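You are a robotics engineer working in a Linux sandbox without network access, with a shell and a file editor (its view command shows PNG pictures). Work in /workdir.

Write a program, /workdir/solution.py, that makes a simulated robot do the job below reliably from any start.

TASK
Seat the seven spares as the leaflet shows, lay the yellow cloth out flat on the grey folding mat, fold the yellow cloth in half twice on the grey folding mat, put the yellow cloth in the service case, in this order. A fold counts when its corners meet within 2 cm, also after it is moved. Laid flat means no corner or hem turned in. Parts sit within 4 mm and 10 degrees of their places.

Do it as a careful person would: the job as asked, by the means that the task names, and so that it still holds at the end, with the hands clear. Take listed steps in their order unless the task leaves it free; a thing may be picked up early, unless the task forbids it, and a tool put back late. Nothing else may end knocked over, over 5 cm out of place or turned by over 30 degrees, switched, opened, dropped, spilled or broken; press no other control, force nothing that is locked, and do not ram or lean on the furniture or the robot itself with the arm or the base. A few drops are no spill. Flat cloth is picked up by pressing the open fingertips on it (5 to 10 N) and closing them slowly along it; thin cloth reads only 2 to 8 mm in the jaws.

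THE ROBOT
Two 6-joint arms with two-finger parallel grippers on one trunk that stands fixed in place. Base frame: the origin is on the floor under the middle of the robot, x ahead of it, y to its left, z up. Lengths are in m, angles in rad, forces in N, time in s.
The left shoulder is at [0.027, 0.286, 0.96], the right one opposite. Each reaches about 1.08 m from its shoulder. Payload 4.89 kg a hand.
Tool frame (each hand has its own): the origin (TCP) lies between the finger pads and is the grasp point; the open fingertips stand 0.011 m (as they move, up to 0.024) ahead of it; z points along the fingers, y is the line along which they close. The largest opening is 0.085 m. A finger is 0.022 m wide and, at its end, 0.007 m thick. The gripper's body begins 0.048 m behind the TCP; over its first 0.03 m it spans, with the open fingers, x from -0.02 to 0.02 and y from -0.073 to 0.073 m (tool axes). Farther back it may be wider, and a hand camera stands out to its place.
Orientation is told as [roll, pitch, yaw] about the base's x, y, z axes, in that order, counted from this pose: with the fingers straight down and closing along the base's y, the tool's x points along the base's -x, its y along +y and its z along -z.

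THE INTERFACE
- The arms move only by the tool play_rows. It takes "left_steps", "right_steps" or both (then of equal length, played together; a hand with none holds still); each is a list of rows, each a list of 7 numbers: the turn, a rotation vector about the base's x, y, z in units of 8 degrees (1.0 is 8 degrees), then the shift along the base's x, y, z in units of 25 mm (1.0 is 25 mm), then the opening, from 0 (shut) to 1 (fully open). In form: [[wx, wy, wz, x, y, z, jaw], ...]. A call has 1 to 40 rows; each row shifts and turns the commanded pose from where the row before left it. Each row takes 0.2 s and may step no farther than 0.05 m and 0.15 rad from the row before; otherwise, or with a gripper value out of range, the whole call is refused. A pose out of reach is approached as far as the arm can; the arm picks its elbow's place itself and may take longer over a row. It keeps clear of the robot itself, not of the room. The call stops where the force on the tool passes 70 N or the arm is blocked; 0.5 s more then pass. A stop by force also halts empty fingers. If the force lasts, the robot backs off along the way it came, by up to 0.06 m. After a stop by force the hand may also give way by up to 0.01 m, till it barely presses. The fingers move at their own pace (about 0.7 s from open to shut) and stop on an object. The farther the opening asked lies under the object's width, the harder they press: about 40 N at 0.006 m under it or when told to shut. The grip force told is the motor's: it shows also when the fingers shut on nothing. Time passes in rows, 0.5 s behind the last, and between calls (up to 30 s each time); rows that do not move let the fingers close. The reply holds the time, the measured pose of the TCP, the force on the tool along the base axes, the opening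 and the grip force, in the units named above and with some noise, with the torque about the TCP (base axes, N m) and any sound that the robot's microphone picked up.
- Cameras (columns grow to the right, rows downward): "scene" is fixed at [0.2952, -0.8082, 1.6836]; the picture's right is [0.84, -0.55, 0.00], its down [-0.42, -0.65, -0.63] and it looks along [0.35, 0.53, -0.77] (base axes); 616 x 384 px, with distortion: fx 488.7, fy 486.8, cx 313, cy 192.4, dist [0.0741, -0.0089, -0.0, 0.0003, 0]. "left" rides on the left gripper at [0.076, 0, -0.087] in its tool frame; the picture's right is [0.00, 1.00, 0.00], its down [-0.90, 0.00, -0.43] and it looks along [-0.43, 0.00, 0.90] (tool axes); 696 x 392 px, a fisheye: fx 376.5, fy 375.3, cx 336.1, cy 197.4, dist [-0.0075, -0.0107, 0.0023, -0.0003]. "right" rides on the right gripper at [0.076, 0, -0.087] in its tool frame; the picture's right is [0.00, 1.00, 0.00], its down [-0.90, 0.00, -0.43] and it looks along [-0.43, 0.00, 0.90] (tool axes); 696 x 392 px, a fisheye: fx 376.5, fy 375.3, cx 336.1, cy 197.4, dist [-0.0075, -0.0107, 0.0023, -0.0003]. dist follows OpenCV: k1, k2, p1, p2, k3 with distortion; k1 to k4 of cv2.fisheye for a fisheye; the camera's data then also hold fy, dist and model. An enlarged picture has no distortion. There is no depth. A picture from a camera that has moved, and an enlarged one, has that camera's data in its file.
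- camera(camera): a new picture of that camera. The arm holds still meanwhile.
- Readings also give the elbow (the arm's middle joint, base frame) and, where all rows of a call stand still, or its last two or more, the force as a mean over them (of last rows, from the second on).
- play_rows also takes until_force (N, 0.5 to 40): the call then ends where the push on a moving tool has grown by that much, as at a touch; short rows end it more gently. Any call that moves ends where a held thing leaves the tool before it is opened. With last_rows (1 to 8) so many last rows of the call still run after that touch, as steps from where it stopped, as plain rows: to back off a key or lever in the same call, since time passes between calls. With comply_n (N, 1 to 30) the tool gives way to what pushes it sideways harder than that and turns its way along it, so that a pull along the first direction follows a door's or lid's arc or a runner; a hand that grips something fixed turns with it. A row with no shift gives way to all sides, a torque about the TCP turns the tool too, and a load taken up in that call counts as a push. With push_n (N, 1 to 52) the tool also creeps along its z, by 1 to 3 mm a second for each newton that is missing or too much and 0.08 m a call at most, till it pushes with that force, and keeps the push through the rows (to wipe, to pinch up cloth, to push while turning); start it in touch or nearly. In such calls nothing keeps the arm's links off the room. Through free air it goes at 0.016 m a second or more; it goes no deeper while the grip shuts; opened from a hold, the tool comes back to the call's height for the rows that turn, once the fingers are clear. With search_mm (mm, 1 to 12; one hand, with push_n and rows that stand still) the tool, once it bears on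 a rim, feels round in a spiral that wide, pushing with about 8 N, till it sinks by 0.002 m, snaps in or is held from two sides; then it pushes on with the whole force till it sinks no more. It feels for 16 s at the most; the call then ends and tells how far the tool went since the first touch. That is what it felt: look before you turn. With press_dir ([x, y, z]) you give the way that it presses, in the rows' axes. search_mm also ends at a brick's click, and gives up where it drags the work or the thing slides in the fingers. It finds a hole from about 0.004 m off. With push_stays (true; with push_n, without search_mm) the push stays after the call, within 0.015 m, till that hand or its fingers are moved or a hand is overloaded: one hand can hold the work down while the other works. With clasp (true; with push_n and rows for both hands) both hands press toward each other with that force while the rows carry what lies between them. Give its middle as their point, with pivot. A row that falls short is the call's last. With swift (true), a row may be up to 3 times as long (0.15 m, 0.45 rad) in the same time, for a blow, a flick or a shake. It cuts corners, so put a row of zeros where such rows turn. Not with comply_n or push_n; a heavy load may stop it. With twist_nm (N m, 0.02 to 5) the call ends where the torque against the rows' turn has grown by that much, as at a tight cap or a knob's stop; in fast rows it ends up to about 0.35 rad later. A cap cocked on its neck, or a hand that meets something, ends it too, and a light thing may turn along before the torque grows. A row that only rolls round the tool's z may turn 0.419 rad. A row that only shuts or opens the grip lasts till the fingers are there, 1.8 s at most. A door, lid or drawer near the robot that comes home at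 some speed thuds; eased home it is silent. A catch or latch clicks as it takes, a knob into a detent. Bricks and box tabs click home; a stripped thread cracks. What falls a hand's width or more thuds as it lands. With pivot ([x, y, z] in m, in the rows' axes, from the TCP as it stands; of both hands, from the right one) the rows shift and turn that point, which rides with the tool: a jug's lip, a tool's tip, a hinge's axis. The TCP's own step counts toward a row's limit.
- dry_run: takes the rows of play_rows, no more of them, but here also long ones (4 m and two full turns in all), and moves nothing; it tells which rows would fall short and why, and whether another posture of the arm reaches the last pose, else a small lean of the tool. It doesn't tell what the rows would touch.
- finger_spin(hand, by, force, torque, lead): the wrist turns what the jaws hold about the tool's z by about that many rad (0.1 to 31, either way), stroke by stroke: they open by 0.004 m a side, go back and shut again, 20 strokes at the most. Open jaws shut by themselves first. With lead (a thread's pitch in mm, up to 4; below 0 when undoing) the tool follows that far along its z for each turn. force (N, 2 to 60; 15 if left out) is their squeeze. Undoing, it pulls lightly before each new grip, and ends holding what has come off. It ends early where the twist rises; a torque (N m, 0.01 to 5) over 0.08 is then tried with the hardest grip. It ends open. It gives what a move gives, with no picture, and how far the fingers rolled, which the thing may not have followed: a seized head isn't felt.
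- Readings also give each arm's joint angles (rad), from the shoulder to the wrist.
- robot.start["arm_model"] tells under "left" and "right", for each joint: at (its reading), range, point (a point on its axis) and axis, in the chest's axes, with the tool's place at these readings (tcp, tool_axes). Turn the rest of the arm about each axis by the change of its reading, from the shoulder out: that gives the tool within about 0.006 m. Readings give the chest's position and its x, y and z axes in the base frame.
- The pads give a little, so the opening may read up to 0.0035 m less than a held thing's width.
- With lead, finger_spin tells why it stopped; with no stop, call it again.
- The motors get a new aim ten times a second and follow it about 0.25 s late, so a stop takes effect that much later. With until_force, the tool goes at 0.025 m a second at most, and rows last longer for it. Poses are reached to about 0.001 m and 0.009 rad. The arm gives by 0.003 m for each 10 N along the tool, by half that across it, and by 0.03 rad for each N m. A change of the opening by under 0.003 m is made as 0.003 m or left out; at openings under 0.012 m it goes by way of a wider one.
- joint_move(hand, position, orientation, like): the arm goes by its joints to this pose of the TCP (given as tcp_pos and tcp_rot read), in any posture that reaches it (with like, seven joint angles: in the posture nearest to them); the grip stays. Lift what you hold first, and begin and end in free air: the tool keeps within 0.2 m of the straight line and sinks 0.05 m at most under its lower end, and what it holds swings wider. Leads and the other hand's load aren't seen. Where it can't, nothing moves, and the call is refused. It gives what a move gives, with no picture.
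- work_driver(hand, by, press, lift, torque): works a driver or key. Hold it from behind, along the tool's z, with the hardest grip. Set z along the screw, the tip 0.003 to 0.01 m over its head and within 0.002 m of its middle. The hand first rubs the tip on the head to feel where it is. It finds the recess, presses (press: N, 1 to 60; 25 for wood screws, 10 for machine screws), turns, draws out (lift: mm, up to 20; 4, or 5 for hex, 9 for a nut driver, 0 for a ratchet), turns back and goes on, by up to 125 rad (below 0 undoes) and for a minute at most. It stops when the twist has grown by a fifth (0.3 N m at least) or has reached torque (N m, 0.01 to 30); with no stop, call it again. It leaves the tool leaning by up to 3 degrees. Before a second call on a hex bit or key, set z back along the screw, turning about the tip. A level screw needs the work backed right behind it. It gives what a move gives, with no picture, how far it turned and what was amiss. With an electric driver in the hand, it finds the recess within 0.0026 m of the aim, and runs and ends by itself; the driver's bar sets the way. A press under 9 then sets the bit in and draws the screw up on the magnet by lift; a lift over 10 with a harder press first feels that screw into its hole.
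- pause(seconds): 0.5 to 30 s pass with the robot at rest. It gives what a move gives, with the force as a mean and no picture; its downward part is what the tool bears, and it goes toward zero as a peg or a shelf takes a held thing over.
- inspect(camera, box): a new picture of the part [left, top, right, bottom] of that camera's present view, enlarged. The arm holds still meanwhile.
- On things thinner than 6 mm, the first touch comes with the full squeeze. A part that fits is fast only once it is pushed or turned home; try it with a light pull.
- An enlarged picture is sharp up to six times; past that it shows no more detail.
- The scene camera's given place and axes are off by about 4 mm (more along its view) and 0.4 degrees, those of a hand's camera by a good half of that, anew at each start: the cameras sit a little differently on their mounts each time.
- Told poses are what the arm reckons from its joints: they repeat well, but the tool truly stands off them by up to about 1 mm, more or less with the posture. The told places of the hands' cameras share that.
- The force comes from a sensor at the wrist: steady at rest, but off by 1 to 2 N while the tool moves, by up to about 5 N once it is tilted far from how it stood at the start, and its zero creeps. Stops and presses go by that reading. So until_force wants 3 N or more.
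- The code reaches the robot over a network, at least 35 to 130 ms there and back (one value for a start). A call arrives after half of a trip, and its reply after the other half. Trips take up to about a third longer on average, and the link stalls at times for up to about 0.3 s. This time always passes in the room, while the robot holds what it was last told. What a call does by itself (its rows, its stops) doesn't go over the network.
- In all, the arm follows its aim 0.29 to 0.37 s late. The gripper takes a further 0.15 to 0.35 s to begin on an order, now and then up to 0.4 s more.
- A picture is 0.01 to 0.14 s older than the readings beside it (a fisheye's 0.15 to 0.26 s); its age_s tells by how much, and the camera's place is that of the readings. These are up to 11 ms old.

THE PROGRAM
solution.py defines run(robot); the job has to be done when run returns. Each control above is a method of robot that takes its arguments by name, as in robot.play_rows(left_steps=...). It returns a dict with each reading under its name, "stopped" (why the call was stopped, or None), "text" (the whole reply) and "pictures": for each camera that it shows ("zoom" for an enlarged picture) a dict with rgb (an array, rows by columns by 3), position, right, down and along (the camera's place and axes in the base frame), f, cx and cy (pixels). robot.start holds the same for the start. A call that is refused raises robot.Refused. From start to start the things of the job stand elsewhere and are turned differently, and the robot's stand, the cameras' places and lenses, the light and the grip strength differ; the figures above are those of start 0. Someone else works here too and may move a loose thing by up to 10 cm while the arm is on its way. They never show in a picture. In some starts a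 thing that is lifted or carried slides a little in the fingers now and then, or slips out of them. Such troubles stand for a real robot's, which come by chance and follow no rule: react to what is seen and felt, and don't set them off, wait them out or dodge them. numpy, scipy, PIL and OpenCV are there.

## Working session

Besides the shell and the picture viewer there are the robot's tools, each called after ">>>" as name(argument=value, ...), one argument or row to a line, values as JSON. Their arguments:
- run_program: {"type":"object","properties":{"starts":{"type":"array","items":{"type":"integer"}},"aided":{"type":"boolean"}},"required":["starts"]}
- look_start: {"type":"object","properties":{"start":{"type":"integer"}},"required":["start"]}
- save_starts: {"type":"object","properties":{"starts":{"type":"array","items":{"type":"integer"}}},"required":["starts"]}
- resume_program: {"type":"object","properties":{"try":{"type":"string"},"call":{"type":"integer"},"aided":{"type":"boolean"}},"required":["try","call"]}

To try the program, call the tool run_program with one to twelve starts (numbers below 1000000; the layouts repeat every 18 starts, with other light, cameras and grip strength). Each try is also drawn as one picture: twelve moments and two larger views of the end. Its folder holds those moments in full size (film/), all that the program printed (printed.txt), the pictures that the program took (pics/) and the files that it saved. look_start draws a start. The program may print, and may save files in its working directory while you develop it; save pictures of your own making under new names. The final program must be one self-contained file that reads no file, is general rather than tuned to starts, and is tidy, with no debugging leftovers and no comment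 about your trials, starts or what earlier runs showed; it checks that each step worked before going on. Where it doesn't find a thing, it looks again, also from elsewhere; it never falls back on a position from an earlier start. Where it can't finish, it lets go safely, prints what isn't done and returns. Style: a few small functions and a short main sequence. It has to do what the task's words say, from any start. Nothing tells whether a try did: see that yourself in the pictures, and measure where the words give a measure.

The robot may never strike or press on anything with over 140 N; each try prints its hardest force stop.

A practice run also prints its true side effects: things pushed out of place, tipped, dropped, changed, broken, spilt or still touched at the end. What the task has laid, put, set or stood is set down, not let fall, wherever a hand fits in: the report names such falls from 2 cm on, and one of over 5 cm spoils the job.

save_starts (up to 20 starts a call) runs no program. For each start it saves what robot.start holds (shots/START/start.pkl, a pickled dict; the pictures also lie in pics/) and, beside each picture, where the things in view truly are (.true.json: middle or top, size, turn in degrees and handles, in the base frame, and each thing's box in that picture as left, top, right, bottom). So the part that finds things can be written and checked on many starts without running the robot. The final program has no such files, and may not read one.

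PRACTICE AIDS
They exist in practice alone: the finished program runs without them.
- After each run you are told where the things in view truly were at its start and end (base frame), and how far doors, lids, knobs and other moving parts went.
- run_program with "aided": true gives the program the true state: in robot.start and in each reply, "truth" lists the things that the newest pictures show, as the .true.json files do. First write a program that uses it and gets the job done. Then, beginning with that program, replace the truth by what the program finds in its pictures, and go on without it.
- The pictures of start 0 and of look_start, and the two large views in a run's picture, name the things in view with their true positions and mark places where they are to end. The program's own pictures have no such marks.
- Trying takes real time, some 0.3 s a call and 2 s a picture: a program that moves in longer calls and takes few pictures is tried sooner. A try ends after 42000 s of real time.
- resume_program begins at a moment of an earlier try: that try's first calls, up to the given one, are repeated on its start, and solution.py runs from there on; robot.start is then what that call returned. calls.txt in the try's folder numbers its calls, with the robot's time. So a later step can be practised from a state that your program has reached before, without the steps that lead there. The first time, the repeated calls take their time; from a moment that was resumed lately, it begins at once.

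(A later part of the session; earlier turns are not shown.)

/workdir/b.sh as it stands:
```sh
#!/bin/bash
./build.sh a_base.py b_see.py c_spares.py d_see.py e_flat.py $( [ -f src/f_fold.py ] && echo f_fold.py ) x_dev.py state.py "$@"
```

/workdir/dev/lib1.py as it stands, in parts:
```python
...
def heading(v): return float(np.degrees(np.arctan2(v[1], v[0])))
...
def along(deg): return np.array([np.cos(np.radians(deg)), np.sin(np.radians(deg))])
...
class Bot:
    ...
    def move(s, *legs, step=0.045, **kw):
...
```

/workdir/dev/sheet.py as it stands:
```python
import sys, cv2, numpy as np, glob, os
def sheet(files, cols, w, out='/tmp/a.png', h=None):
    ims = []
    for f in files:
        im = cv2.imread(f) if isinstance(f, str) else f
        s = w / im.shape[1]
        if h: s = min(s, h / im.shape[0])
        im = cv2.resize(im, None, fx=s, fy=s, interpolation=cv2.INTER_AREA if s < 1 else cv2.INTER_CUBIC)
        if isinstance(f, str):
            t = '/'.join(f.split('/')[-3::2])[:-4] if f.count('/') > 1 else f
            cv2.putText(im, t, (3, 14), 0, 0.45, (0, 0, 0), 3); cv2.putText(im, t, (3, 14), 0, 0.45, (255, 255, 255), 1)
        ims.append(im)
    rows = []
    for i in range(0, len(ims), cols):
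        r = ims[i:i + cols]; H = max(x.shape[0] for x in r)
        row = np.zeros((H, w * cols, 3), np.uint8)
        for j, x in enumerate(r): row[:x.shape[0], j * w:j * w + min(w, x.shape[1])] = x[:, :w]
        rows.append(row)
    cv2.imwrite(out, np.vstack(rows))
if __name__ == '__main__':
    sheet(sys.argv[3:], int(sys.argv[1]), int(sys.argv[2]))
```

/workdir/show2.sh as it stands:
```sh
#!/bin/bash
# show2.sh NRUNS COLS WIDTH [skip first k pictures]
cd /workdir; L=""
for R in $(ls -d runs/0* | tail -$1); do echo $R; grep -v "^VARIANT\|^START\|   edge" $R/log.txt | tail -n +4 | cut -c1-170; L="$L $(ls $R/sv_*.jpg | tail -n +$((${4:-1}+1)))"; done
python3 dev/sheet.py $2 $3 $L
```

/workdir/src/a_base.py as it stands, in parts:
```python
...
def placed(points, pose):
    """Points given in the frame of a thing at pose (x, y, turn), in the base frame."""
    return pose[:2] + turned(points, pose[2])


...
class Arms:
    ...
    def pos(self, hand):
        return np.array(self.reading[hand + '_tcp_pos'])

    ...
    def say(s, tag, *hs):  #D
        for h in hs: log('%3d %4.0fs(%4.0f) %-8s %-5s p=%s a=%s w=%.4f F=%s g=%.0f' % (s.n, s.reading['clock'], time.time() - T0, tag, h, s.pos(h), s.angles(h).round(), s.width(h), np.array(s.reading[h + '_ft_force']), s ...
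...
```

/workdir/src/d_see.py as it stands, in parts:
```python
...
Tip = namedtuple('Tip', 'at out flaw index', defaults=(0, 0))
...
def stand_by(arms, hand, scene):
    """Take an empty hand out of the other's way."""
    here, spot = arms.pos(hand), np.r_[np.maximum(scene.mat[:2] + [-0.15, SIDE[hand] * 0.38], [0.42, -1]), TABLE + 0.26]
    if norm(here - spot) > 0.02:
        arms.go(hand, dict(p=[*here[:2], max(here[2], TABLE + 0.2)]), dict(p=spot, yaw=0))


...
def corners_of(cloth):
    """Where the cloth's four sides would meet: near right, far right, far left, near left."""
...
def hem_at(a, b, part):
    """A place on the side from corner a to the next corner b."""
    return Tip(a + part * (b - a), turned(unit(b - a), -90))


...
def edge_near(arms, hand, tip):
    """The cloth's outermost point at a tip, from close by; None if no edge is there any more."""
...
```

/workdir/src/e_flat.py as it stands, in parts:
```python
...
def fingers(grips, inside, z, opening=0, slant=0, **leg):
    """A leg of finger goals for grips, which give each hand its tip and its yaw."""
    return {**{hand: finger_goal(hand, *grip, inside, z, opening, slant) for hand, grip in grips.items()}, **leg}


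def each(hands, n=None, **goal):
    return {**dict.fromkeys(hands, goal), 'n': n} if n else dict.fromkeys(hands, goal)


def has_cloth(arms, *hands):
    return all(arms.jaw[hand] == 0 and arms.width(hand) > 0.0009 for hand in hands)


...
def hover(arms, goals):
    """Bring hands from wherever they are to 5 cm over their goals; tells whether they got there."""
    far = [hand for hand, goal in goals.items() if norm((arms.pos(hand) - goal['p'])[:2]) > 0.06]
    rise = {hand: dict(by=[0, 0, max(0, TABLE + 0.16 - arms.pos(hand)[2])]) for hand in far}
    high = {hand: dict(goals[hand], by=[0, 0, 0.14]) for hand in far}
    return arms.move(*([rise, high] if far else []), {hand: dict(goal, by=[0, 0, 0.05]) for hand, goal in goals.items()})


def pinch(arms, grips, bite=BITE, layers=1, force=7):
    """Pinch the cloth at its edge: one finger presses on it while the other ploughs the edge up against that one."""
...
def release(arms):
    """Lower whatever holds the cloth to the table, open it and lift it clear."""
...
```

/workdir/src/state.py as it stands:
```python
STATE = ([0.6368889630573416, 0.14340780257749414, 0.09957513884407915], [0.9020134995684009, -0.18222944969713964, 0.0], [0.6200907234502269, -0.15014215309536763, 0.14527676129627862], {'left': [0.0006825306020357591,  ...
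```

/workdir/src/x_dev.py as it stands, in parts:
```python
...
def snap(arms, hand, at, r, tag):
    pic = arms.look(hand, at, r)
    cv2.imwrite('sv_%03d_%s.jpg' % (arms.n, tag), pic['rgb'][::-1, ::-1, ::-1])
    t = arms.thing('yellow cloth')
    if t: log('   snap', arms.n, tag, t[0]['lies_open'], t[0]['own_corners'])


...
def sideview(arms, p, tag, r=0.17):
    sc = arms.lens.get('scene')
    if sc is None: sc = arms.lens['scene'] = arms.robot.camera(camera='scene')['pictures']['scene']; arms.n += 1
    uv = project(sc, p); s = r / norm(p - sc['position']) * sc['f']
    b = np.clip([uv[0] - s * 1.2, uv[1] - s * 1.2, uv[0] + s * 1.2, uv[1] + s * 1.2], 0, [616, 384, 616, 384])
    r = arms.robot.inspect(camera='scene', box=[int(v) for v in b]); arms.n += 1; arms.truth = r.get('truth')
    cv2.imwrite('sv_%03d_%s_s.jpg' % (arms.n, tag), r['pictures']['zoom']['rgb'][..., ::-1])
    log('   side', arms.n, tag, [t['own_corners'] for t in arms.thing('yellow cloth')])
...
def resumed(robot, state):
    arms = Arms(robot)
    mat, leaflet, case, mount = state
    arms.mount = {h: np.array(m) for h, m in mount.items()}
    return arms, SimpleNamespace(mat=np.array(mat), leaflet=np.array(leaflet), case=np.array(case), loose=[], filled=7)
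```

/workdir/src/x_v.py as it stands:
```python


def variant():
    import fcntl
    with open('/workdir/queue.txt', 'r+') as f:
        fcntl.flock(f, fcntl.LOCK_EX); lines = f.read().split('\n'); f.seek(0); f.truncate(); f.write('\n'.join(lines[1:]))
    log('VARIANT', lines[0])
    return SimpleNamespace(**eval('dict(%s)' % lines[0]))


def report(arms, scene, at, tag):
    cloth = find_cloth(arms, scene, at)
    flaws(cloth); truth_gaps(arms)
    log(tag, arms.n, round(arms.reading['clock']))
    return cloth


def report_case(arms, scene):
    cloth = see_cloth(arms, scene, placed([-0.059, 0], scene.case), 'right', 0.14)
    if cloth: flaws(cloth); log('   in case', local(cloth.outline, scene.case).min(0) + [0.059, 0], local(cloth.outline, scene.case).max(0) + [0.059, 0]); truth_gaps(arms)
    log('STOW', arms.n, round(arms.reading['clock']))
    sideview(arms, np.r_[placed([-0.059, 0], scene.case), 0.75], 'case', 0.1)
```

>>> resume_program(
  try="059_start2",
  call=277,
  aided=true,
)

```text
start 2: the program ran to its end; ended at 609 s after 34 calls; force stops 0; side effects: none; picture: runs/064_start2/film.png
truly, at the start (base frame, m): oil bottle middle [0.721, -0.407, 0.782], turned 119.0 degrees; grease pot middle [0.813, -0.306, 0.762], turned 61.0 degrees; filter cartridge middle [0.666, -0.454, 0.764], turned -89.0 degrees; spare relay middle [0.462, -0.425, 0.762], turned 104.0 degrees; shock absorber middle [0.487, -0.337, 0.77], turned 34.0 degrees; suction cup middle [0.615, -0.368, 0.761], turned 58.0 degrees; suction cup middle [0.552, -0.362, 0.761], turned -19.0 degrees; yellow cloth middle [0.602, 0.429, 0.756], its own corners [[0.614, 0.514, 0.741], [0.58, 0.437, 0.741], [0.576, 0.295, 0.743], [0.517, 0.454, 0.744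]], 29% lying open; grey folding mat top [0.638, 0.143, 0.742], turned -90.0 degrees; case top [0.561, -0.15, 0.744], turned -90.0 degrees; service case middle [0.62, -0.15, 0.752], turned -90.0 degrees
truly, at the end (base frame, m): oil bottle middle [0.721, -0.407, 0.782], turned 119.0 degrees; grease pot middle [0.813, -0.306, 0.762], turned 61.0 degrees; filter cartridge middle [0.666, -0.454, 0.764], turned -89.0 degrees; spare relay middle [0.462, -0.425, 0.762], turned 104.0 degrees; shock absorber middle [0.487, -0.337, 0.77], turned 34.0 degrees; suction cup middle [0.615, -0.368, 0.761], turned 58.0 degrees; suction cup middle [0.552, -0.362, 0.761], turned -19.0 degrees; yellow cloth middle [0.56, -0.144, 0.752], its own corners [[0.616, -0.214, 0.754], [0.615, -0.22, 0.752], [0.62, -0.203, 0.751], [0.588, -0.15, 0.745]], 26% lying open; grey folding mat top [0.638, 0.143, 0.742], turned -90.0 degrees; case top [0.561, -0.15, 0.744], turned -90.0 degrees; service case middle [0.62, -0.15, 0.752], turned -90.0 degrees; yellow plug middle [0.612, 0.814, 0.747], turned -90.0 degrees
```

>>> resume_program(
  try="059_start2",
  call=277,
  aided=true,
)

```text
start 2: the program ran to its end; ended at 610 s after 34 calls; force stops 0; side effects: none; picture: runs/065_start2/film.png
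truly, at the start (base frame, m): oil bottle middle [0.721, -0.407, 0.782], turned 119.0 degrees; grease pot middle [0.813, -0.306, 0.762], turned 61.0 degrees; filter cartridge middle [0.666, -0.454, 0.764], turned -89.0 degrees; spare relay middle [0.462, -0.425, 0.762], turned 104.0 degrees; shock absorber middle [0.487, -0.337, 0.77], turned 34.0 degrees; suction cup middle [0.615, -0.368, 0.761], turned 58.0 degrees; suction cup middle [0.552, -0.362, 0.761], turned -19.0 degrees; yellow cloth middle [0.602, 0.429, 0.756], its own corners [[0.614, 0.514, 0.741], [0.58, 0.437, 0.741], [0.576, 0.295, 0.743], [0.517, 0.454, 0.744]], 29% lying open; grey folding mat top [0.638, 0.143, 0.742], turned -90.0 degrees; case top [0.561, -0.15, 0.744], turned -90.0 degrees; service case middle [0.62, -0.15, 0.752], turned -90.0 degrees
truly, at the end (base frame, m): oil bottle middle [0.721, -0.407, 0.782], turned 119.0 degrees; grease pot middle [0.813, -0.306, 0.762], turned 61.0 degrees; filter cartridge middle [0.666, -0.454, 0.764], turned -89.0 degrees; spare relay middle [0.462, -0.425, 0.762], turned 104.0 degrees; shock absorber middle [0.487, -0.337, 0.77], turned 34.0 degrees; suction cup middle [0.615, -0.368, 0.761], turned 58.0 degrees; suction cup middle [0.552, -0.362, 0.761], turned -19.0 degrees; yellow cloth middle [0.562, -0.143, 0.75], its own corners [[0.617, -0.214, 0.756], [0.614, -0.22, 0.746], [0.624, -0.215, 0.745], [0.598, -0.208, 0.745]], 26% lying open; grey folding mat top [0.638, 0.143, 0.742], turned -90.0 degrees; case top [0.561, -0.15, 0.744], turned -90.0 degrees; service case middle [0.62, -0.15, 0.752], turned -90.0 degrees; yellow plug middle [0.612, 0.814, 0.747], turned -90.0 degrees
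```

```bash
cd /workdir; ./show2.sh 2 5 360
```

```text
runs/064_start2
 11  554s(  31) shut     right p=[0.5283 0.1197 0.7724] a=[89.  0. -8.] w=0.0027 F=[1.6 0.2 8.5] g=38
 12  555s(  38) pinch    right p=[0.5268 0.1194 0.774 ] a=[89. -0. -8.] w=0.0024 F=[ 1.3 -0.2  2. ] g=38
 13  556s(  48) lifted   right p=[0.5308 0.1184 0.8011] a=[ 89.   0. -40.] w=0.0024 F=[1.9 1.4 0.9] g=38
   snap 17 under 0.23 [[0.632, 0.004, 0.75], [0.636, 0.0, 0.749], [0.639, 0.001, 0.749], [0.643, 0.007, 0.748]]
 20  575s( 140) shut     left  p=[0.5809 0.1406 0.7753] a=[ -1.   0. -45.] w=0.0051 F=[ 3.3 -0.6  1.4] g=7
   snap 22 held 0.25 [[0.627, 0.002, 0.751], [0.635, 0.001, 0.751], [0.639, 0.002, 0.751], [0.642, 0.008, 0.75]]
 24  584s( 183) hangs    left  p=[0.5801 0.0749 0.9278] a=[ -1.  -0. -50.] w=0.0051 F=[ 3.9 -1.1 -0.4] g=7
   side 27 hangs [[[0.617, -0.298, 0.772], [0.602, -0.221, 0.761], [0.59, -0.205, 0.757], [0.573, -0.191, 0.761]]]
 28  596s( 238) stowed   left  p=[ 0.5616 -0.0814  0.7851] a=[  0.  -0. -40.] w=0.0051 F=[ 3.3 -0.8  0.1] g=7
   cloth 33 right area 0.26 0.26 [[0.616, -0.214, 0.754], [0.615, -0.22, 0.752], [0.62, -0.203, 0.751], [0.588, -0.15, 0.745]]
   flaws [] sides [0.1338 0.1459 0.1357 0.1404] diag [0.198 0.195]
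   in case [-0.0774 -0.0705] [0.0799 0.0865]
   GAPS [6, 62, 18, 70, 12, 75] 2d [6, 62, 18, 70, 12, 75] z [11.  9.  8.  2.] 0.26
STOW 33 608
   side 34 case [[[0.616, -0.214, 0.754], [0.615, -0.22, 0.752], [0.62, -0.203, 0.751], [0.588, -0.15, 0.745]]]
runs/065_start2
 11  557s(  60) shut     right p=[0.5254 0.1195 0.7722] a=[89.  0. -8.] w=0.0068 F=[-2.  -1.6  6.7] g=4
 12  559s(  70) pinch    right p=[0.5261 0.1191 0.7738] a=[89.  0. -8.] w=0.0024 F=[ 0.  -0.6  0.5] g=38
 13  561s(  81) lifted   right p=[0.5306 0.1189 0.8017] a=[ 89.  -0. -40.] w=0.0024 F=[1.9 0.8 1.4] g=37
   snap 17 under 0.23 [[0.632, 0.006, 0.752], [0.634, 0.0, 0.751], [0.637, 0.001, 0.75], [0.641, 0.008, 0.75]]
 20  575s( 157) shut     left  p=[0.5813 0.1404 0.7754] a=[ -1.  -0. -45.] w=0.0037 F=[ 4.3 -1.2  0.5] g=38
   snap 22 held 0.25 [[0.629, 0.003, 0.752], [0.634, 0.001, 0.751], [0.637, 0.002, 0.751], [0.641, 0.008, 0.751]]
 24  585s( 214) hangs    left  p=[0.5795 0.0748 0.9281] a=[ -1.  -0. -50.] w=0.0037 F=[ 4.1 -0.7  0.7] g=38
   side 27 hangs [[[0.619, -0.311, 0.773], [0.596, -0.309, 0.753], [0.595, -0.302, 0.75], [0.587, -0.294, 0.751]]]
 28  597s( 279) stowed   left  p=[ 0.5618 -0.0813  0.7853] a=[  0.  -0. -40.] w=0.0037 F=[ 3.4 -0.4  1.1] g=38
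   cloth 33 right area 0.27 0.26 [[0.617, -0.214, 0.756], [0.614, -0.22, 0.746], [0.624, -0.215, 0.745], [0.598, -0.208, 0.745]]
   flaws [] sides [0.1433 0.1478 0.1358 0.1384] diag [0.201 0.199]
   in case [-0.0787 -0.0691] [0.083  0.0877]
   GAPS [12, 27, 11, 23, 13, 20] 2d [7, 27, 11, 20, 7, 20] z [13.  3.  2.  2.] 0.26
STOW 33 610
   side 34 case [[[0.617, -0.214, 0.756], [0.614, -0.22, 0.746], [0.624, -0.215, 0.745], [0.598, -0.208, 0.745]]]
```

View /tmp/a.png

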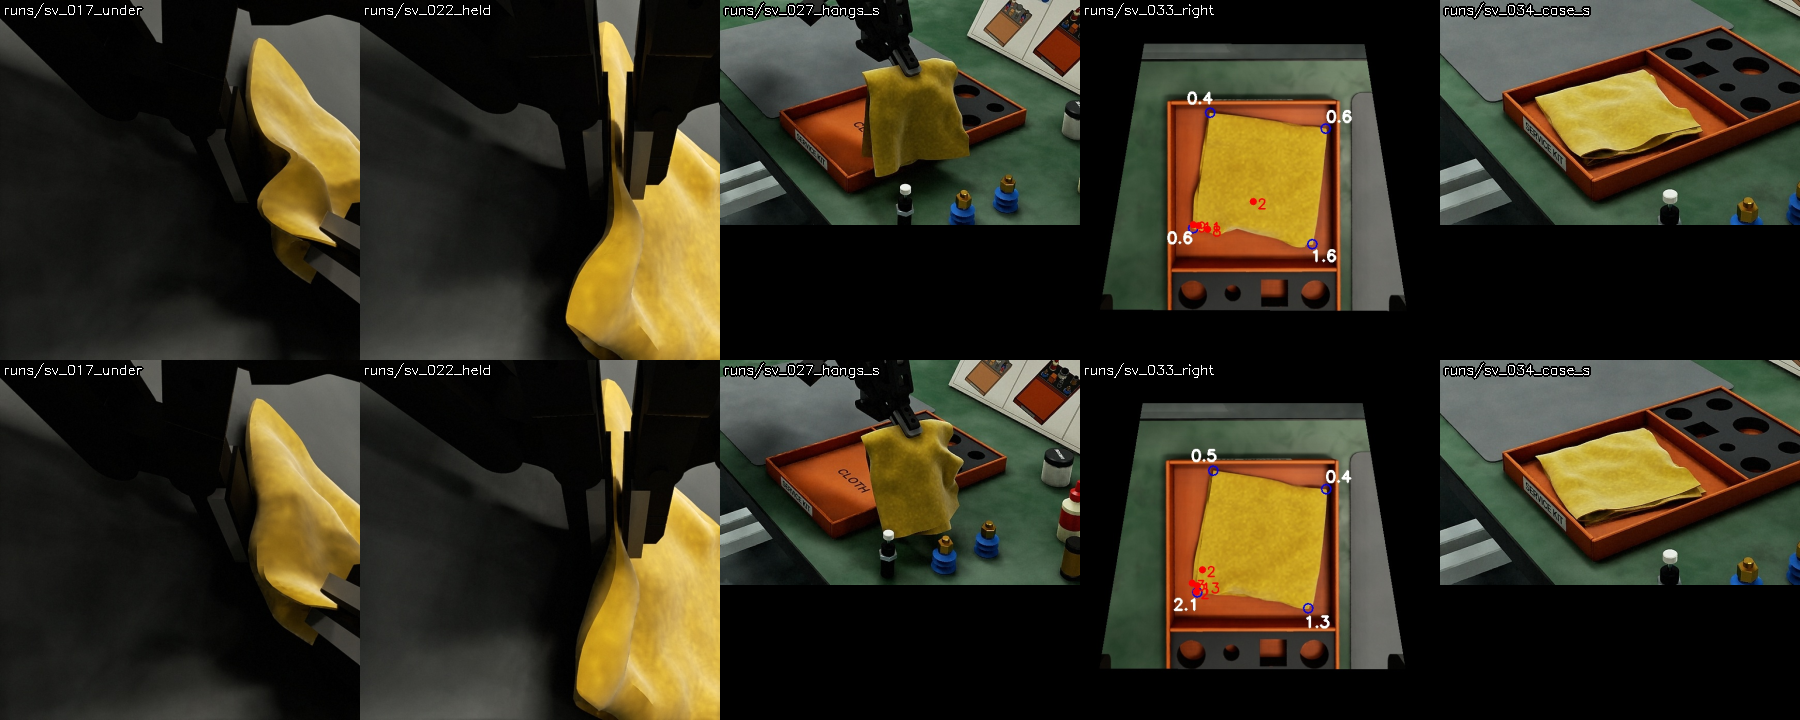

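```bash
cd /workdir; cat > src/m_v3.py <<'E'


def run(robot):
    v = variant()
    arms, scene = resumed(robot, STATE)
    cloth = report(arms, scene, scene.mat[:2] - [0.07, 0], 'START')
    nr, fr, fl, nl = corners_of(cloth)
    stand_by(arms, 'left', scene)
    tip = hem_at(nr, fr, v.part)
    grip = {'right': (tip, heading(tip.out) + 90)}
    ok = pinch(arms, grip, v.bite, 4, v.force)
    snap(arms, 'right', np.r_[tip.at - 0.02 * tip.out, 0.76], 0.06, 'held')
    if ok:
        goal = {'right': (Tip(placed([-0.059 + (v.part - 0.5) * 0.138, -0.075], scene.case), along(scene.case[2] - 90)), scene.case[2])}
        arms.move(fingers(grip, v.bite, v.z, 0, 0), step=0.01)
        arms.say('up', 'right')
        sideview(arms, arms.pos('right') - [0, 0, 0.04], 'up', 0.12)
        arms.move(fingers(goal, 0.1, v.z, 0, 0), step=0.015)
        sideview(arms, arms.pos('right') - [0, 0, 0.04], 'mid', 0.14)
        arms.move(fingers(goal, v.bite + 0.01, 0.04, 0, 0), fingers(goal, v.bite, 0.008, 0, 0), step=0.01)
        arms.say('down', 'right')
        sideview(arms, arms.pos('right') - [0, 0, 0.04], 'down', 0.12)
        arms.move(fingers(goal, 0.003, 0.008, v.bite, 0, n=5), each(goal, 3), each(goal, 4, by=[0, 0, 0.07]))
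    release(arms)
    report_case(arms, scene)
E
cat > queue.txt <<'E'
part=0.7, bite=0.037, force=7, z=0.06
part=0.7, bite=0.052, force=9, z=0.06
E
./b.sh x_v.py m_v3.py
```

```text
1443 solution.py
```

>>> resume_program(
  try="059_start2",
  call=277,
  aided=true,
)

```text
start 2: the program ran to its end; ended at 571 s after 29 calls; force stops 0; side effects: none; picture: runs/066_start2/film.png
truly, at the start (base frame, m): oil bottle middle [0.721, -0.407, 0.782], turned 119.0 degrees; grease pot middle [0.813, -0.306, 0.762], turned 61.0 degrees; filter cartridge middle [0.666, -0.454, 0.764], turned -89.0 degrees; spare relay middle [0.462, -0.425, 0.762], turned 104.0 degrees; shock absorber middle [0.487, -0.337, 0.77], turned 34.0 degrees; suction cup middle [0.615, -0.368, 0.761], turned 58.0 degrees; suction cup middle [0.552, -0.362, 0.761], turned -19.0 degrees; yellow cloth middle [0.602, 0.429, 0.756], its own corners [[0.614, 0.514, 0.741], [0.58, 0.437, 0.741], [0.576, 0.295, 0.743], [0.517, 0.454, 0.744]], 29% lying open; grey folding mat top [0.638, 0.143, 0.742], turned -90.0 degrees; case top [0.561, -0.15, 0.744], turned -90.0 degrees; service case middle [0.62, -0.15, 0.752], turned -90.0 degrees
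truly, at the end (base frame, m): oil bottle middle [0.721, -0.407, 0.782], turned 119.0 degrees; grease pot middle [0.813, -0.306, 0.762], turned 61.0 degrees; filter cartridge middle [0.666, -0.454, 0.764], turned -89.0 degrees; spare relay middle [0.462, -0.425, 0.762], turned 104.0 degrees; shock absorber middle [0.487, -0.337, 0.77], turned 34.0 degrees; suction cup middle [0.615, -0.368, 0.761], turned 58.0 degrees; suction cup middle [0.552, -0.362, 0.761], turned -19.0 degrees; yellow cloth middle [0.573, -0.109, 0.755], its own corners [[0.629, -0.217, 0.751], [0.623, -0.219, 0.745], [0.624, -0.174, 0.745], [0.635, 0.027, 0.748]], 35% lying open; grey folding mat top [0.638, 0.143, 0.742], turned -90.0 degrees; case top [0.561, -0.15, 0.744], turned -90.0 degrees; service case middle [0.62, -0.15, 0.752], turned -90.0 degrees; yellow plug middle [0.612, 0.814, 0.747], turned -90.0 degrees
```

>>> resume_program(
  try="059_start2",
  call=277,
  aided=true,
)

```text
start 2: the program ran to its end; ended at 569 s after 26 calls; force stops 0; side effects: none; picture: runs/067_start2/film.png
truly, at the start (base frame, m): oil bottle middle [0.721, -0.407, 0.782], turned 119.0 degrees; grease pot middle [0.813, -0.306, 0.762], turned 61.0 degrees; filter cartridge middle [0.666, -0.454, 0.764], turned -89.0 degrees; spare relay middle [0.462, -0.425, 0.762], turned 104.0 degrees; shock absorber middle [0.487, -0.337, 0.77], turned 34.0 degrees; suction cup middle [0.615, -0.368, 0.761], turned 58.0 degrees; suction cup middle [0.552, -0.362, 0.761], turned -19.0 degrees; yellow cloth middle [0.602, 0.429, 0.756], its own corners [[0.614, 0.514, 0.741], [0.58, 0.437, 0.741], [0.576, 0.295, 0.743], [0.517, 0.454, 0.744]], 29% lying open; grey folding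 mat top [0.638, 0.143, 0.742], turned -90.0 degrees; case top [0.561, -0.15, 0.744], turned -90.0 degrees; service case middle [0.62, -0.15, 0.752], turned -90.0 degrees
truly, at the end (base frame, m): oil bottle middle [0.721, -0.407, 0.782], turned 119.0 degrees; grease pot middle [0.813, -0.306, 0.762], turned 61.0 degrees; filter cartridge middle [0.666, -0.454, 0.764], turned -89.0 degrees; spare relay middle [0.462, -0.425, 0.762], turned 104.0 degrees; shock absorber middle [0.487, -0.337, 0.77], turned 34.0 degrees; suction cup middle [0.615, -0.368, 0.761], turned 58.0 degrees; suction cup middle [0.552, -0.362, 0.761], turned -19.0 degrees; yellow cloth middle [0.562, -0.126, 0.754], its own corners [[0.631, -0.203, 0.749], [0.626, -0.204, 0.746], [0.627, -0.202, 0.745], [0.632, -0.035, 0.75]], 30% lying open; grey folding mat top [0.638, 0.143, 0.742], turned -90.0 degrees; case top [0.561, -0.15, 0.744], turned -90.0 degrees; service case middle [0.62, -0.15, 0.752], turned -90.0 degrees; yellow plug middle [0.612, 0.814, 0.747], turned -90.0 degrees
```

```bash
cd /workdir; ./show2.sh 2 6 320
```

```text
runs/066_start2
 11  552s(  24) shut     right p=[0.6071 0.0307 0.7694] a=[-3.  0.  6.] w=0.0075 F=[ 0.9 -2.5  5.8] g=26
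 12  553s(  29) pinch    right p=[0.6063 0.0312 0.7718] a=[-3.  0.  6.] w=0.0071 F=[ 0.7 -0.3  0.8] g=26
   snap 14 held 0.25 [[0.642, 0.025, 0.776], [0.635, 0.018, 0.764], [0.631, 0.021, 0.759], [0.641, 0.011, 0.749]]
 15  556s(  45) up       right p=[0.6081 0.0401 0.8267] a=[-3. -0.  0.] w=0.0071 F=[0.5 0.5 0.4] g=25
   side 17 up [[[0.647, 0.033, 0.827], [0.636, 0.024, 0.819], [0.636, 0.034, 0.806], [0.642, 0.011, 0.753]]]
   side 19 mid [[[0.626, -0.131, 0.829], [0.616, -0.14, 0.819], [0.617, -0.13, 0.808], [0.65, 0.018, 0.753]]]
 20  562s(  76) down     right p=[ 0.5889 -0.1886  0.7746] a=[ 0. -0.  0.] w=0.0071 F=[ 0.6 -0.2  1.1] g=26
   side 21 down [[[0.624, -0.195, 0.779], [0.617, -0.208, 0.762], [0.624, -0.174, 0.745], [0.635, 0.027, 0.748]]]
   cloth 28 right area 0.35 0.35 [[0.629, -0.217, 0.751], [0.623, -0.219, 0.745], [0.624, -0.174, 0.745], [0.635, 0.027, 0.748]]
   flaws [([0.483, -0.197], -147, 77), ([0.548, -0.019], 114, 87), ([0.639, -0.178], 4, 18)] sides [0.1693 0.2479 0.1138 0.1754] diag [0.277 0.21 ]
   in case [-0.0636 -0.0682] [0.0836 0.1825]
   GAPS [9, 201, 45, 244, 44, 246] 2d [6, 201, 45, 244, 43, 246] z [8. 2. 2. 5.] 0.35
STOW 28 571
   side 29 case [[[0.629, -0.217, 0.751], [0.623, -0.219, 0.745], [0.624, -0.174, 0.745], [0.635, 0.027, 0.748]]]
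runs/067_start2
 11  552s(  32) shut     right p=[0.6093 0.0452 0.7694] a=[-3.  1.  4.] w=0.0061 F=[ 1.3 -4.5  7.6] g=24
 12  553s(  43) pinch    right p=[0.6082 0.0465 0.7705] a=[-3.  0.  5.] w=0.0054 F=[ 1.7 -0.8  2.1] g=24
   snap 14 held 0.23 [[0.644, 0.032, 0.761], [0.642, 0.035, 0.757], [0.64, 0.034, 0.747], [0.646, 0.017, 0.751]]
 15  556s(  66) up       right p=[0.608  0.0549 0.8257] a=[-3. -0.  0.] w=0.0051 F=[0.6 0.4 0.6] g=23
   side 17 up [[[0.644, 0.04, 0.817], [0.641, 0.042, 0.813], [0.642, 0.043, 0.802], [0.643, 0.011, 0.749]]]
   side 19 mid [[[0.626, -0.139, 0.819], [0.623, -0.137, 0.815], [0.623, -0.135, 0.804], [0.654, 0.003, 0.745]]]
 20  562s( 103) down     right p=[ 0.5893 -0.1734  0.7749] a=[ 0. -0.  0.] w=0.0051 F=[1.  0.4 2. ] g=24
   side 21 down [[[0.626, -0.185, 0.766], [0.623, -0.183, 0.762], [0.623, -0.184, 0.751], [0.636, -0.036, 0.75]]]
   cloth 25 right area 0.30 0.3 [[0.631, -0.203, 0.749], [0.626, -0.204, 0.746], [0.627, -0.202, 0.745], [0.632, -0.035, 0.75]]
   flaws [([0.52, -0.236], -112, 87), ([0.546, -0.056], 123, 88), ([0.615, -0.008], 61, 53)] sides [0.1825 0.1713 0.1512 0.2215] diag [0.329 0.154]
   in case [-0.079  -0.0737] [0.0743 0.1438]
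   GAPS [6, 167, 2, 168, 6, 169] 2d [5, 167, 2, 168, 4, 169] z [6. 3. 2. 7.] 0.3
STOW 25 569
   side 26 case [[[0.631, -0.203, 0.749], [0.626, -0.204, 0.746], [0.627, -0.202, 0.745], [0.632, -0.035, 0.75]]]
```

View /tmp/a.png

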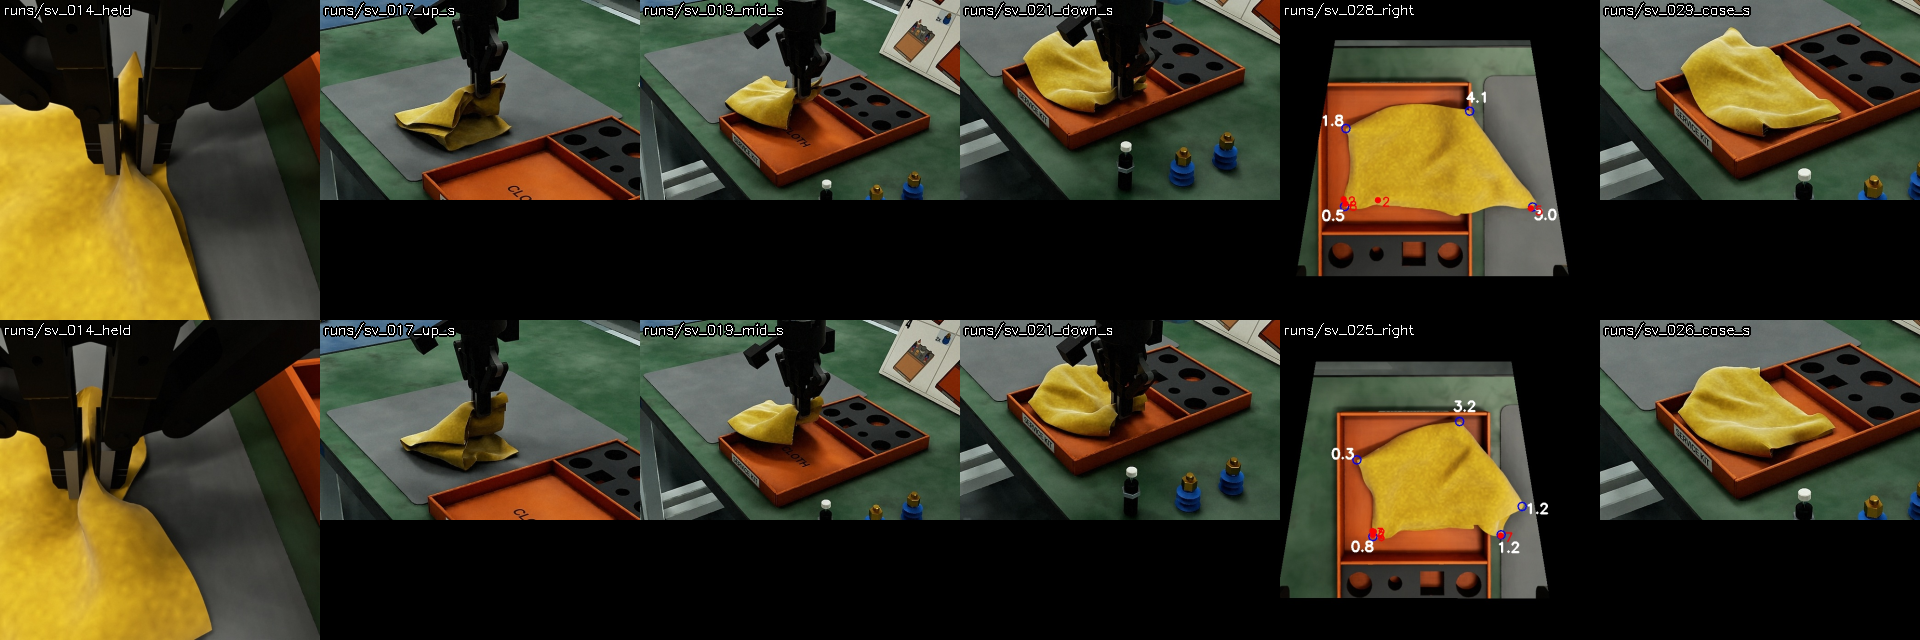

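```bash
cd /workdir; python3 - <<'E'
s=open('src/m_v3.py').read()
s=s.replace('''def run(robot):''','''def pinch2(arms, grips, bite, thick, force, cap):
    opening = bite + 0.003
    def sl(o): return min(cap, np.degrees(np.arcsin(min(1, thick / (o + 0.007)))))
    slant = sl(opening)
    hover(arms, fingers(grips, -0.003, 0.004, opening, slant))
    grips = {hand: (edge_near(arms, hand, tip), yaw) for hand, (tip, yaw) in grips.items()}
    arms.move(*[fingers(grips, -0.003, z, opening, slant, step=step) for z, step in ((0.028, 0.045), (0.009, 0.01), (0.003, 0.0021))])
    arms.move(each(grips, 4), *[fingers(grips, bite - o, 0.003, o, sl(o), n=2) for o in np.linspace(opening, 0.016, 5)[1:]], each(grips, w=0), push_n=force)
    arms.say('shut', *grips)
    arms.move(each(grips, 2, by=[0, 0, 0.005]))
    arms.say('pinch', *grips)
    return has_cloth(arms, *grips)


def run(robot):''').replace("pinch(arms, grip, v.bite, 4, v.force)","pinch2(arms, grip, v.bite, v.thick, v.force, v.cap)")
open('src/m_v3.py','w').write(s)
E
cat > queue.txt <<'E'
part=0.7, bite=0.05, force=7, z=0.06, thick=0.008, cap=20
part=0.7, bite=0.04, force=7, z=0.06, thick=0.007, cap=14
E
./b.sh x_v.py m_v3.py
```

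```text
1457 solution.py
```

>>> resume_program(
  try="059_start2",
  call=277,
  aided=true,
)

```text
start 2: the program ran to its end; ended at 570 s after 26 calls; force stops 0; side effects: none; picture: runs/068_start2/film.png
truly, at the start (base frame, m): oil bottle middle [0.721, -0.407, 0.782], turned 119.0 degrees; grease pot middle [0.813, -0.306, 0.762], turned 61.0 degrees; filter cartridge middle [0.666, -0.454, 0.764], turned -89.0 degrees; spare relay middle [0.462, -0.425, 0.762], turned 104.0 degrees; shock absorber middle [0.487, -0.337, 0.77], turned 34.0 degrees; suction cup middle [0.615, -0.368, 0.761], turned 58.0 degrees; suction cup middle [0.552, -0.362, 0.761], turned -19.0 degrees; yellow cloth middle [0.602, 0.429, 0.756], its own corners [[0.614, 0.514, 0.741], [0.58, 0.437, 0.741], [0.576, 0.295, 0.743], [0.517, 0.454, 0.744]], 29% lying open; grey folding mat top [0.638, 0.143, 0.742], turned -90.0 degrees; case top [0.561, -0.15, 0.744], turned -90.0 degrees; service case middle [0.62, -0.15, 0.752], turned -90.0 degrees
truly, at the end (base frame, m): oil bottle middle [0.721, -0.407, 0.782], turned 119.0 degrees; grease pot middle [0.813, -0.306, 0.762], turned 61.0 degrees; filter cartridge middle [0.666, -0.454, 0.764], turned -89.0 degrees; spare relay middle [0.462, -0.425, 0.762], turned 104.0 degrees; shock absorber middle [0.487, -0.337, 0.77], turned 34.0 degrees; suction cup middle [0.615, -0.368, 0.761], turned 58.0 degrees; suction cup middle [0.552, -0.362, 0.761], turned -19.0 degrees; yellow cloth middle [0.564, -0.14, 0.749], its own corners [[0.63, -0.203, 0.758], [0.625, -0.206, 0.751], [0.624, -0.208, 0.747], [0.627, -0.207, 0.745]], 26% lying open; grey folding mat top [0.638, 0.143, 0.742], turned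 -90.0 degrees; case top [0.561, -0.15, 0.744], turned -90.0 degrees; service case middle [0.62, -0.15, 0.752], turned -90.0 degrees; yellow plug middle [0.612, 0.814, 0.747], turned -90.0 degrees
```

>>> resume_program(
  try="059_start2",
  call=277,
  aided=true,
)

```text
start 2: the program ran to its end; ended at 570 s after 26 calls; force stops 0; side effects: none; picture: runs/069_start2/film.png
truly, at the start (base frame, m): oil bottle middle [0.721, -0.407, 0.782], turned 119.0 degrees; grease pot middle [0.813, -0.306, 0.762], turned 61.0 degrees; filter cartridge middle [0.666, -0.454, 0.764], turned -89.0 degrees; spare relay middle [0.462, -0.425, 0.762], turned 104.0 degrees; shock absorber middle [0.487, -0.337, 0.77], turned 34.0 degrees; suction cup middle [0.615, -0.368, 0.761], turned 58.0 degrees; suction cup middle [0.552, -0.362, 0.761], turned -19.0 degrees; yellow cloth middle [0.602, 0.429, 0.756], its own corners [[0.614, 0.514, 0.741], [0.58, 0.437, 0.741], [0.576, 0.295, 0.743], [0.517, 0.454, 0.744]], 29% lying open; grey folding mat top [0.638, 0.143, 0.742], turned -90.0 degrees; case top [0.561, -0.15, 0.744], turned -90.0 degrees; service case middle [0.62, -0.15, 0.752], turned -90.0 degrees
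truly, at the end (base frame, m): oil bottle middle [0.721, -0.407, 0.782], turned 119.0 degrees; grease pot middle [0.813, -0.306, 0.762], turned 61.0 degrees; filter cartridge middle [0.666, -0.454, 0.764], turned -89.0 degrees; spare relay middle [0.462, -0.425, 0.762], turned 104.0 degrees; shock absorber middle [0.487, -0.337, 0.77], turned 34.0 degrees; suction cup middle [0.615, -0.368, 0.761], turned 58.0 degrees; suction cup middle [0.552, -0.362, 0.761], turned -19.0 degrees; yellow cloth middle [0.564, -0.13, 0.749], its own corners [[0.63, -0.195, 0.753], [0.625, -0.198, 0.749], [0.622, -0.198, 0.747], [0.628, -0.196, 0.746]], 25% lying open; grey folding mat top [0.638, 0.143, 0.742], turned -90.0 degrees; case top [0.561, -0.15, 0.744], turned -90.0 degrees; service case middle [0.62, -0.15, 0.752], turned -90.0 degrees; yellow plug middle [0.612, 0.814, 0.747], turned -90.0 degrees
```

```bash
cd /workdir; ./show2.sh 2 6 320
```

```text
runs/068_start2
 11  553s(  34) shut     right p=[0.6074 0.0379 0.7687] a=[-3.  0. 20.] w=0.0085 F=[ 1.3 -1.5  5.4] g=34
 12  554s(  41) pinch    right p=[0.6072 0.0388 0.771 ] a=[-3.  0. 20.] w=0.0085 F=[2.  0.  1.4] g=34
   snap 14 held 0.24 [[0.647, 0.031, 0.771], [0.642, 0.03, 0.756], [0.643, 0.032, 0.749], [0.643, 0.032, 0.745]]
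 15  557s(  63) up       right p=[0.6088 0.0532 0.8264] a=[-3. -0.  0.] w=0.0082 F=[ 0.4 -0.3  0. ] g=33
   side 17 up [[[0.649, 0.046, 0.826], [0.644, 0.041, 0.812], [0.645, 0.041, 0.804], [0.646, 0.04, 0.8]]]
   side 19 mid [[[0.629, -0.13, 0.826], [0.624, -0.136, 0.812], [0.625, -0.136, 0.805], [0.626, -0.137, 0.8]]]
 20  563s( 107) down     right p=[ 0.5889 -0.1749  0.7758] a=[0. 0. 0.] w=0.0082 F=[ 0.1 -0.9  2.5] g=32
   side 21 down [[[0.628, -0.18, 0.778], [0.623, -0.186, 0.764], [0.625, -0.186, 0.755], [0.626, -0.187, 0.75]]]
   cloth 25 right area 0.26 0.26 [[0.63, -0.203, 0.758], [0.625, -0.206, 0.751], [0.624, -0.208, 0.747], [0.627, -0.207, 0.745]]
   flaws [] sides [0.1415 0.1365 0.141  0.1401] diag [0.201 0.195]
   in case [-0.0715 -0.0564] [0.0776 0.0854]
   GAPS [9, 4, 5, 14, 13, 6] 2d [6, 3, 2, 5, 8, 2] z [15.  8.  4.  2.] 0.26
STOW 25 569
   side 26 case [[[0.63, -0.203, 0.758], [0.625, -0.206, 0.751], [0.624, -0.208, 0.747], [0.627, -0.207, 0.745]]]
runs/069_start2
 11  553s(  34) shut     right p=[0.6092 0.03   0.7748] a=[-3.  0. 14.] w=0.0037 F=[ 3.4 -1.  15.5] g=38
 12  554s(  40) pinch    right p=[0.6084 0.0311 0.7758] a=[-4.  0. 14.] w=0.0031 F=[4.4 2.3 8.3] g=38
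   snap 14 held 0.24 [[0.652, 0.03, 0.76], [0.644, 0.028, 0.76], [0.642, 0.024, 0.754], [0.644, 0.024, 0.752]]
 15  557s(  60) up       right p=[0.606  0.042  0.8234] a=[-3. -1. -0.] w=0.0031 F=[-0.1 -0.3 -0.2] g=37
   side 17 up [[[0.649, 0.04, 0.807], [0.642, 0.038, 0.807], [0.64, 0.034, 0.803], [0.646, 0.035, 0.796]]]
   side 19 mid [[[0.632, -0.127, 0.81], [0.625, -0.128, 0.811], [0.624, -0.13, 0.807], [0.629, -0.131, 0.8]]]
 20  563s( 101) down     right p=[ 0.5896 -0.1855  0.7792] a=[0. 0. 0.] w=0.0031 F=[ 0.   1.3 13.4] g=38
   side 21 down [[[0.631, -0.19, 0.763], [0.625, -0.19, 0.762], [0.622, -0.195, 0.759], [0.627, -0.196, 0.754]]]
   cloth 25 right area 0.26 0.25 [[0.63, -0.195, 0.753], [0.625, -0.198, 0.749], [0.622, -0.198, 0.747], [0.628, -0.196, 0.746]]
   flaws [] sides [0.1404 0.1406 0.1415 0.1374] diag [0.199 0.197]
   in case [-0.0697 -0.0482] [0.0782 0.0944]
   GAPS [7, 6, 4, 7, 10, 5] 2d [6, 6, 3, 2, 9, 4] z [10.  6.  4.  3.] 0.25
STOW 25 570
   side 26 case [[[0.63, -0.195, 0.753], [0.625, -0.198, 0.749], [0.622, -0.198, 0.747], [0.628, -0.196, 0.746]]]
```

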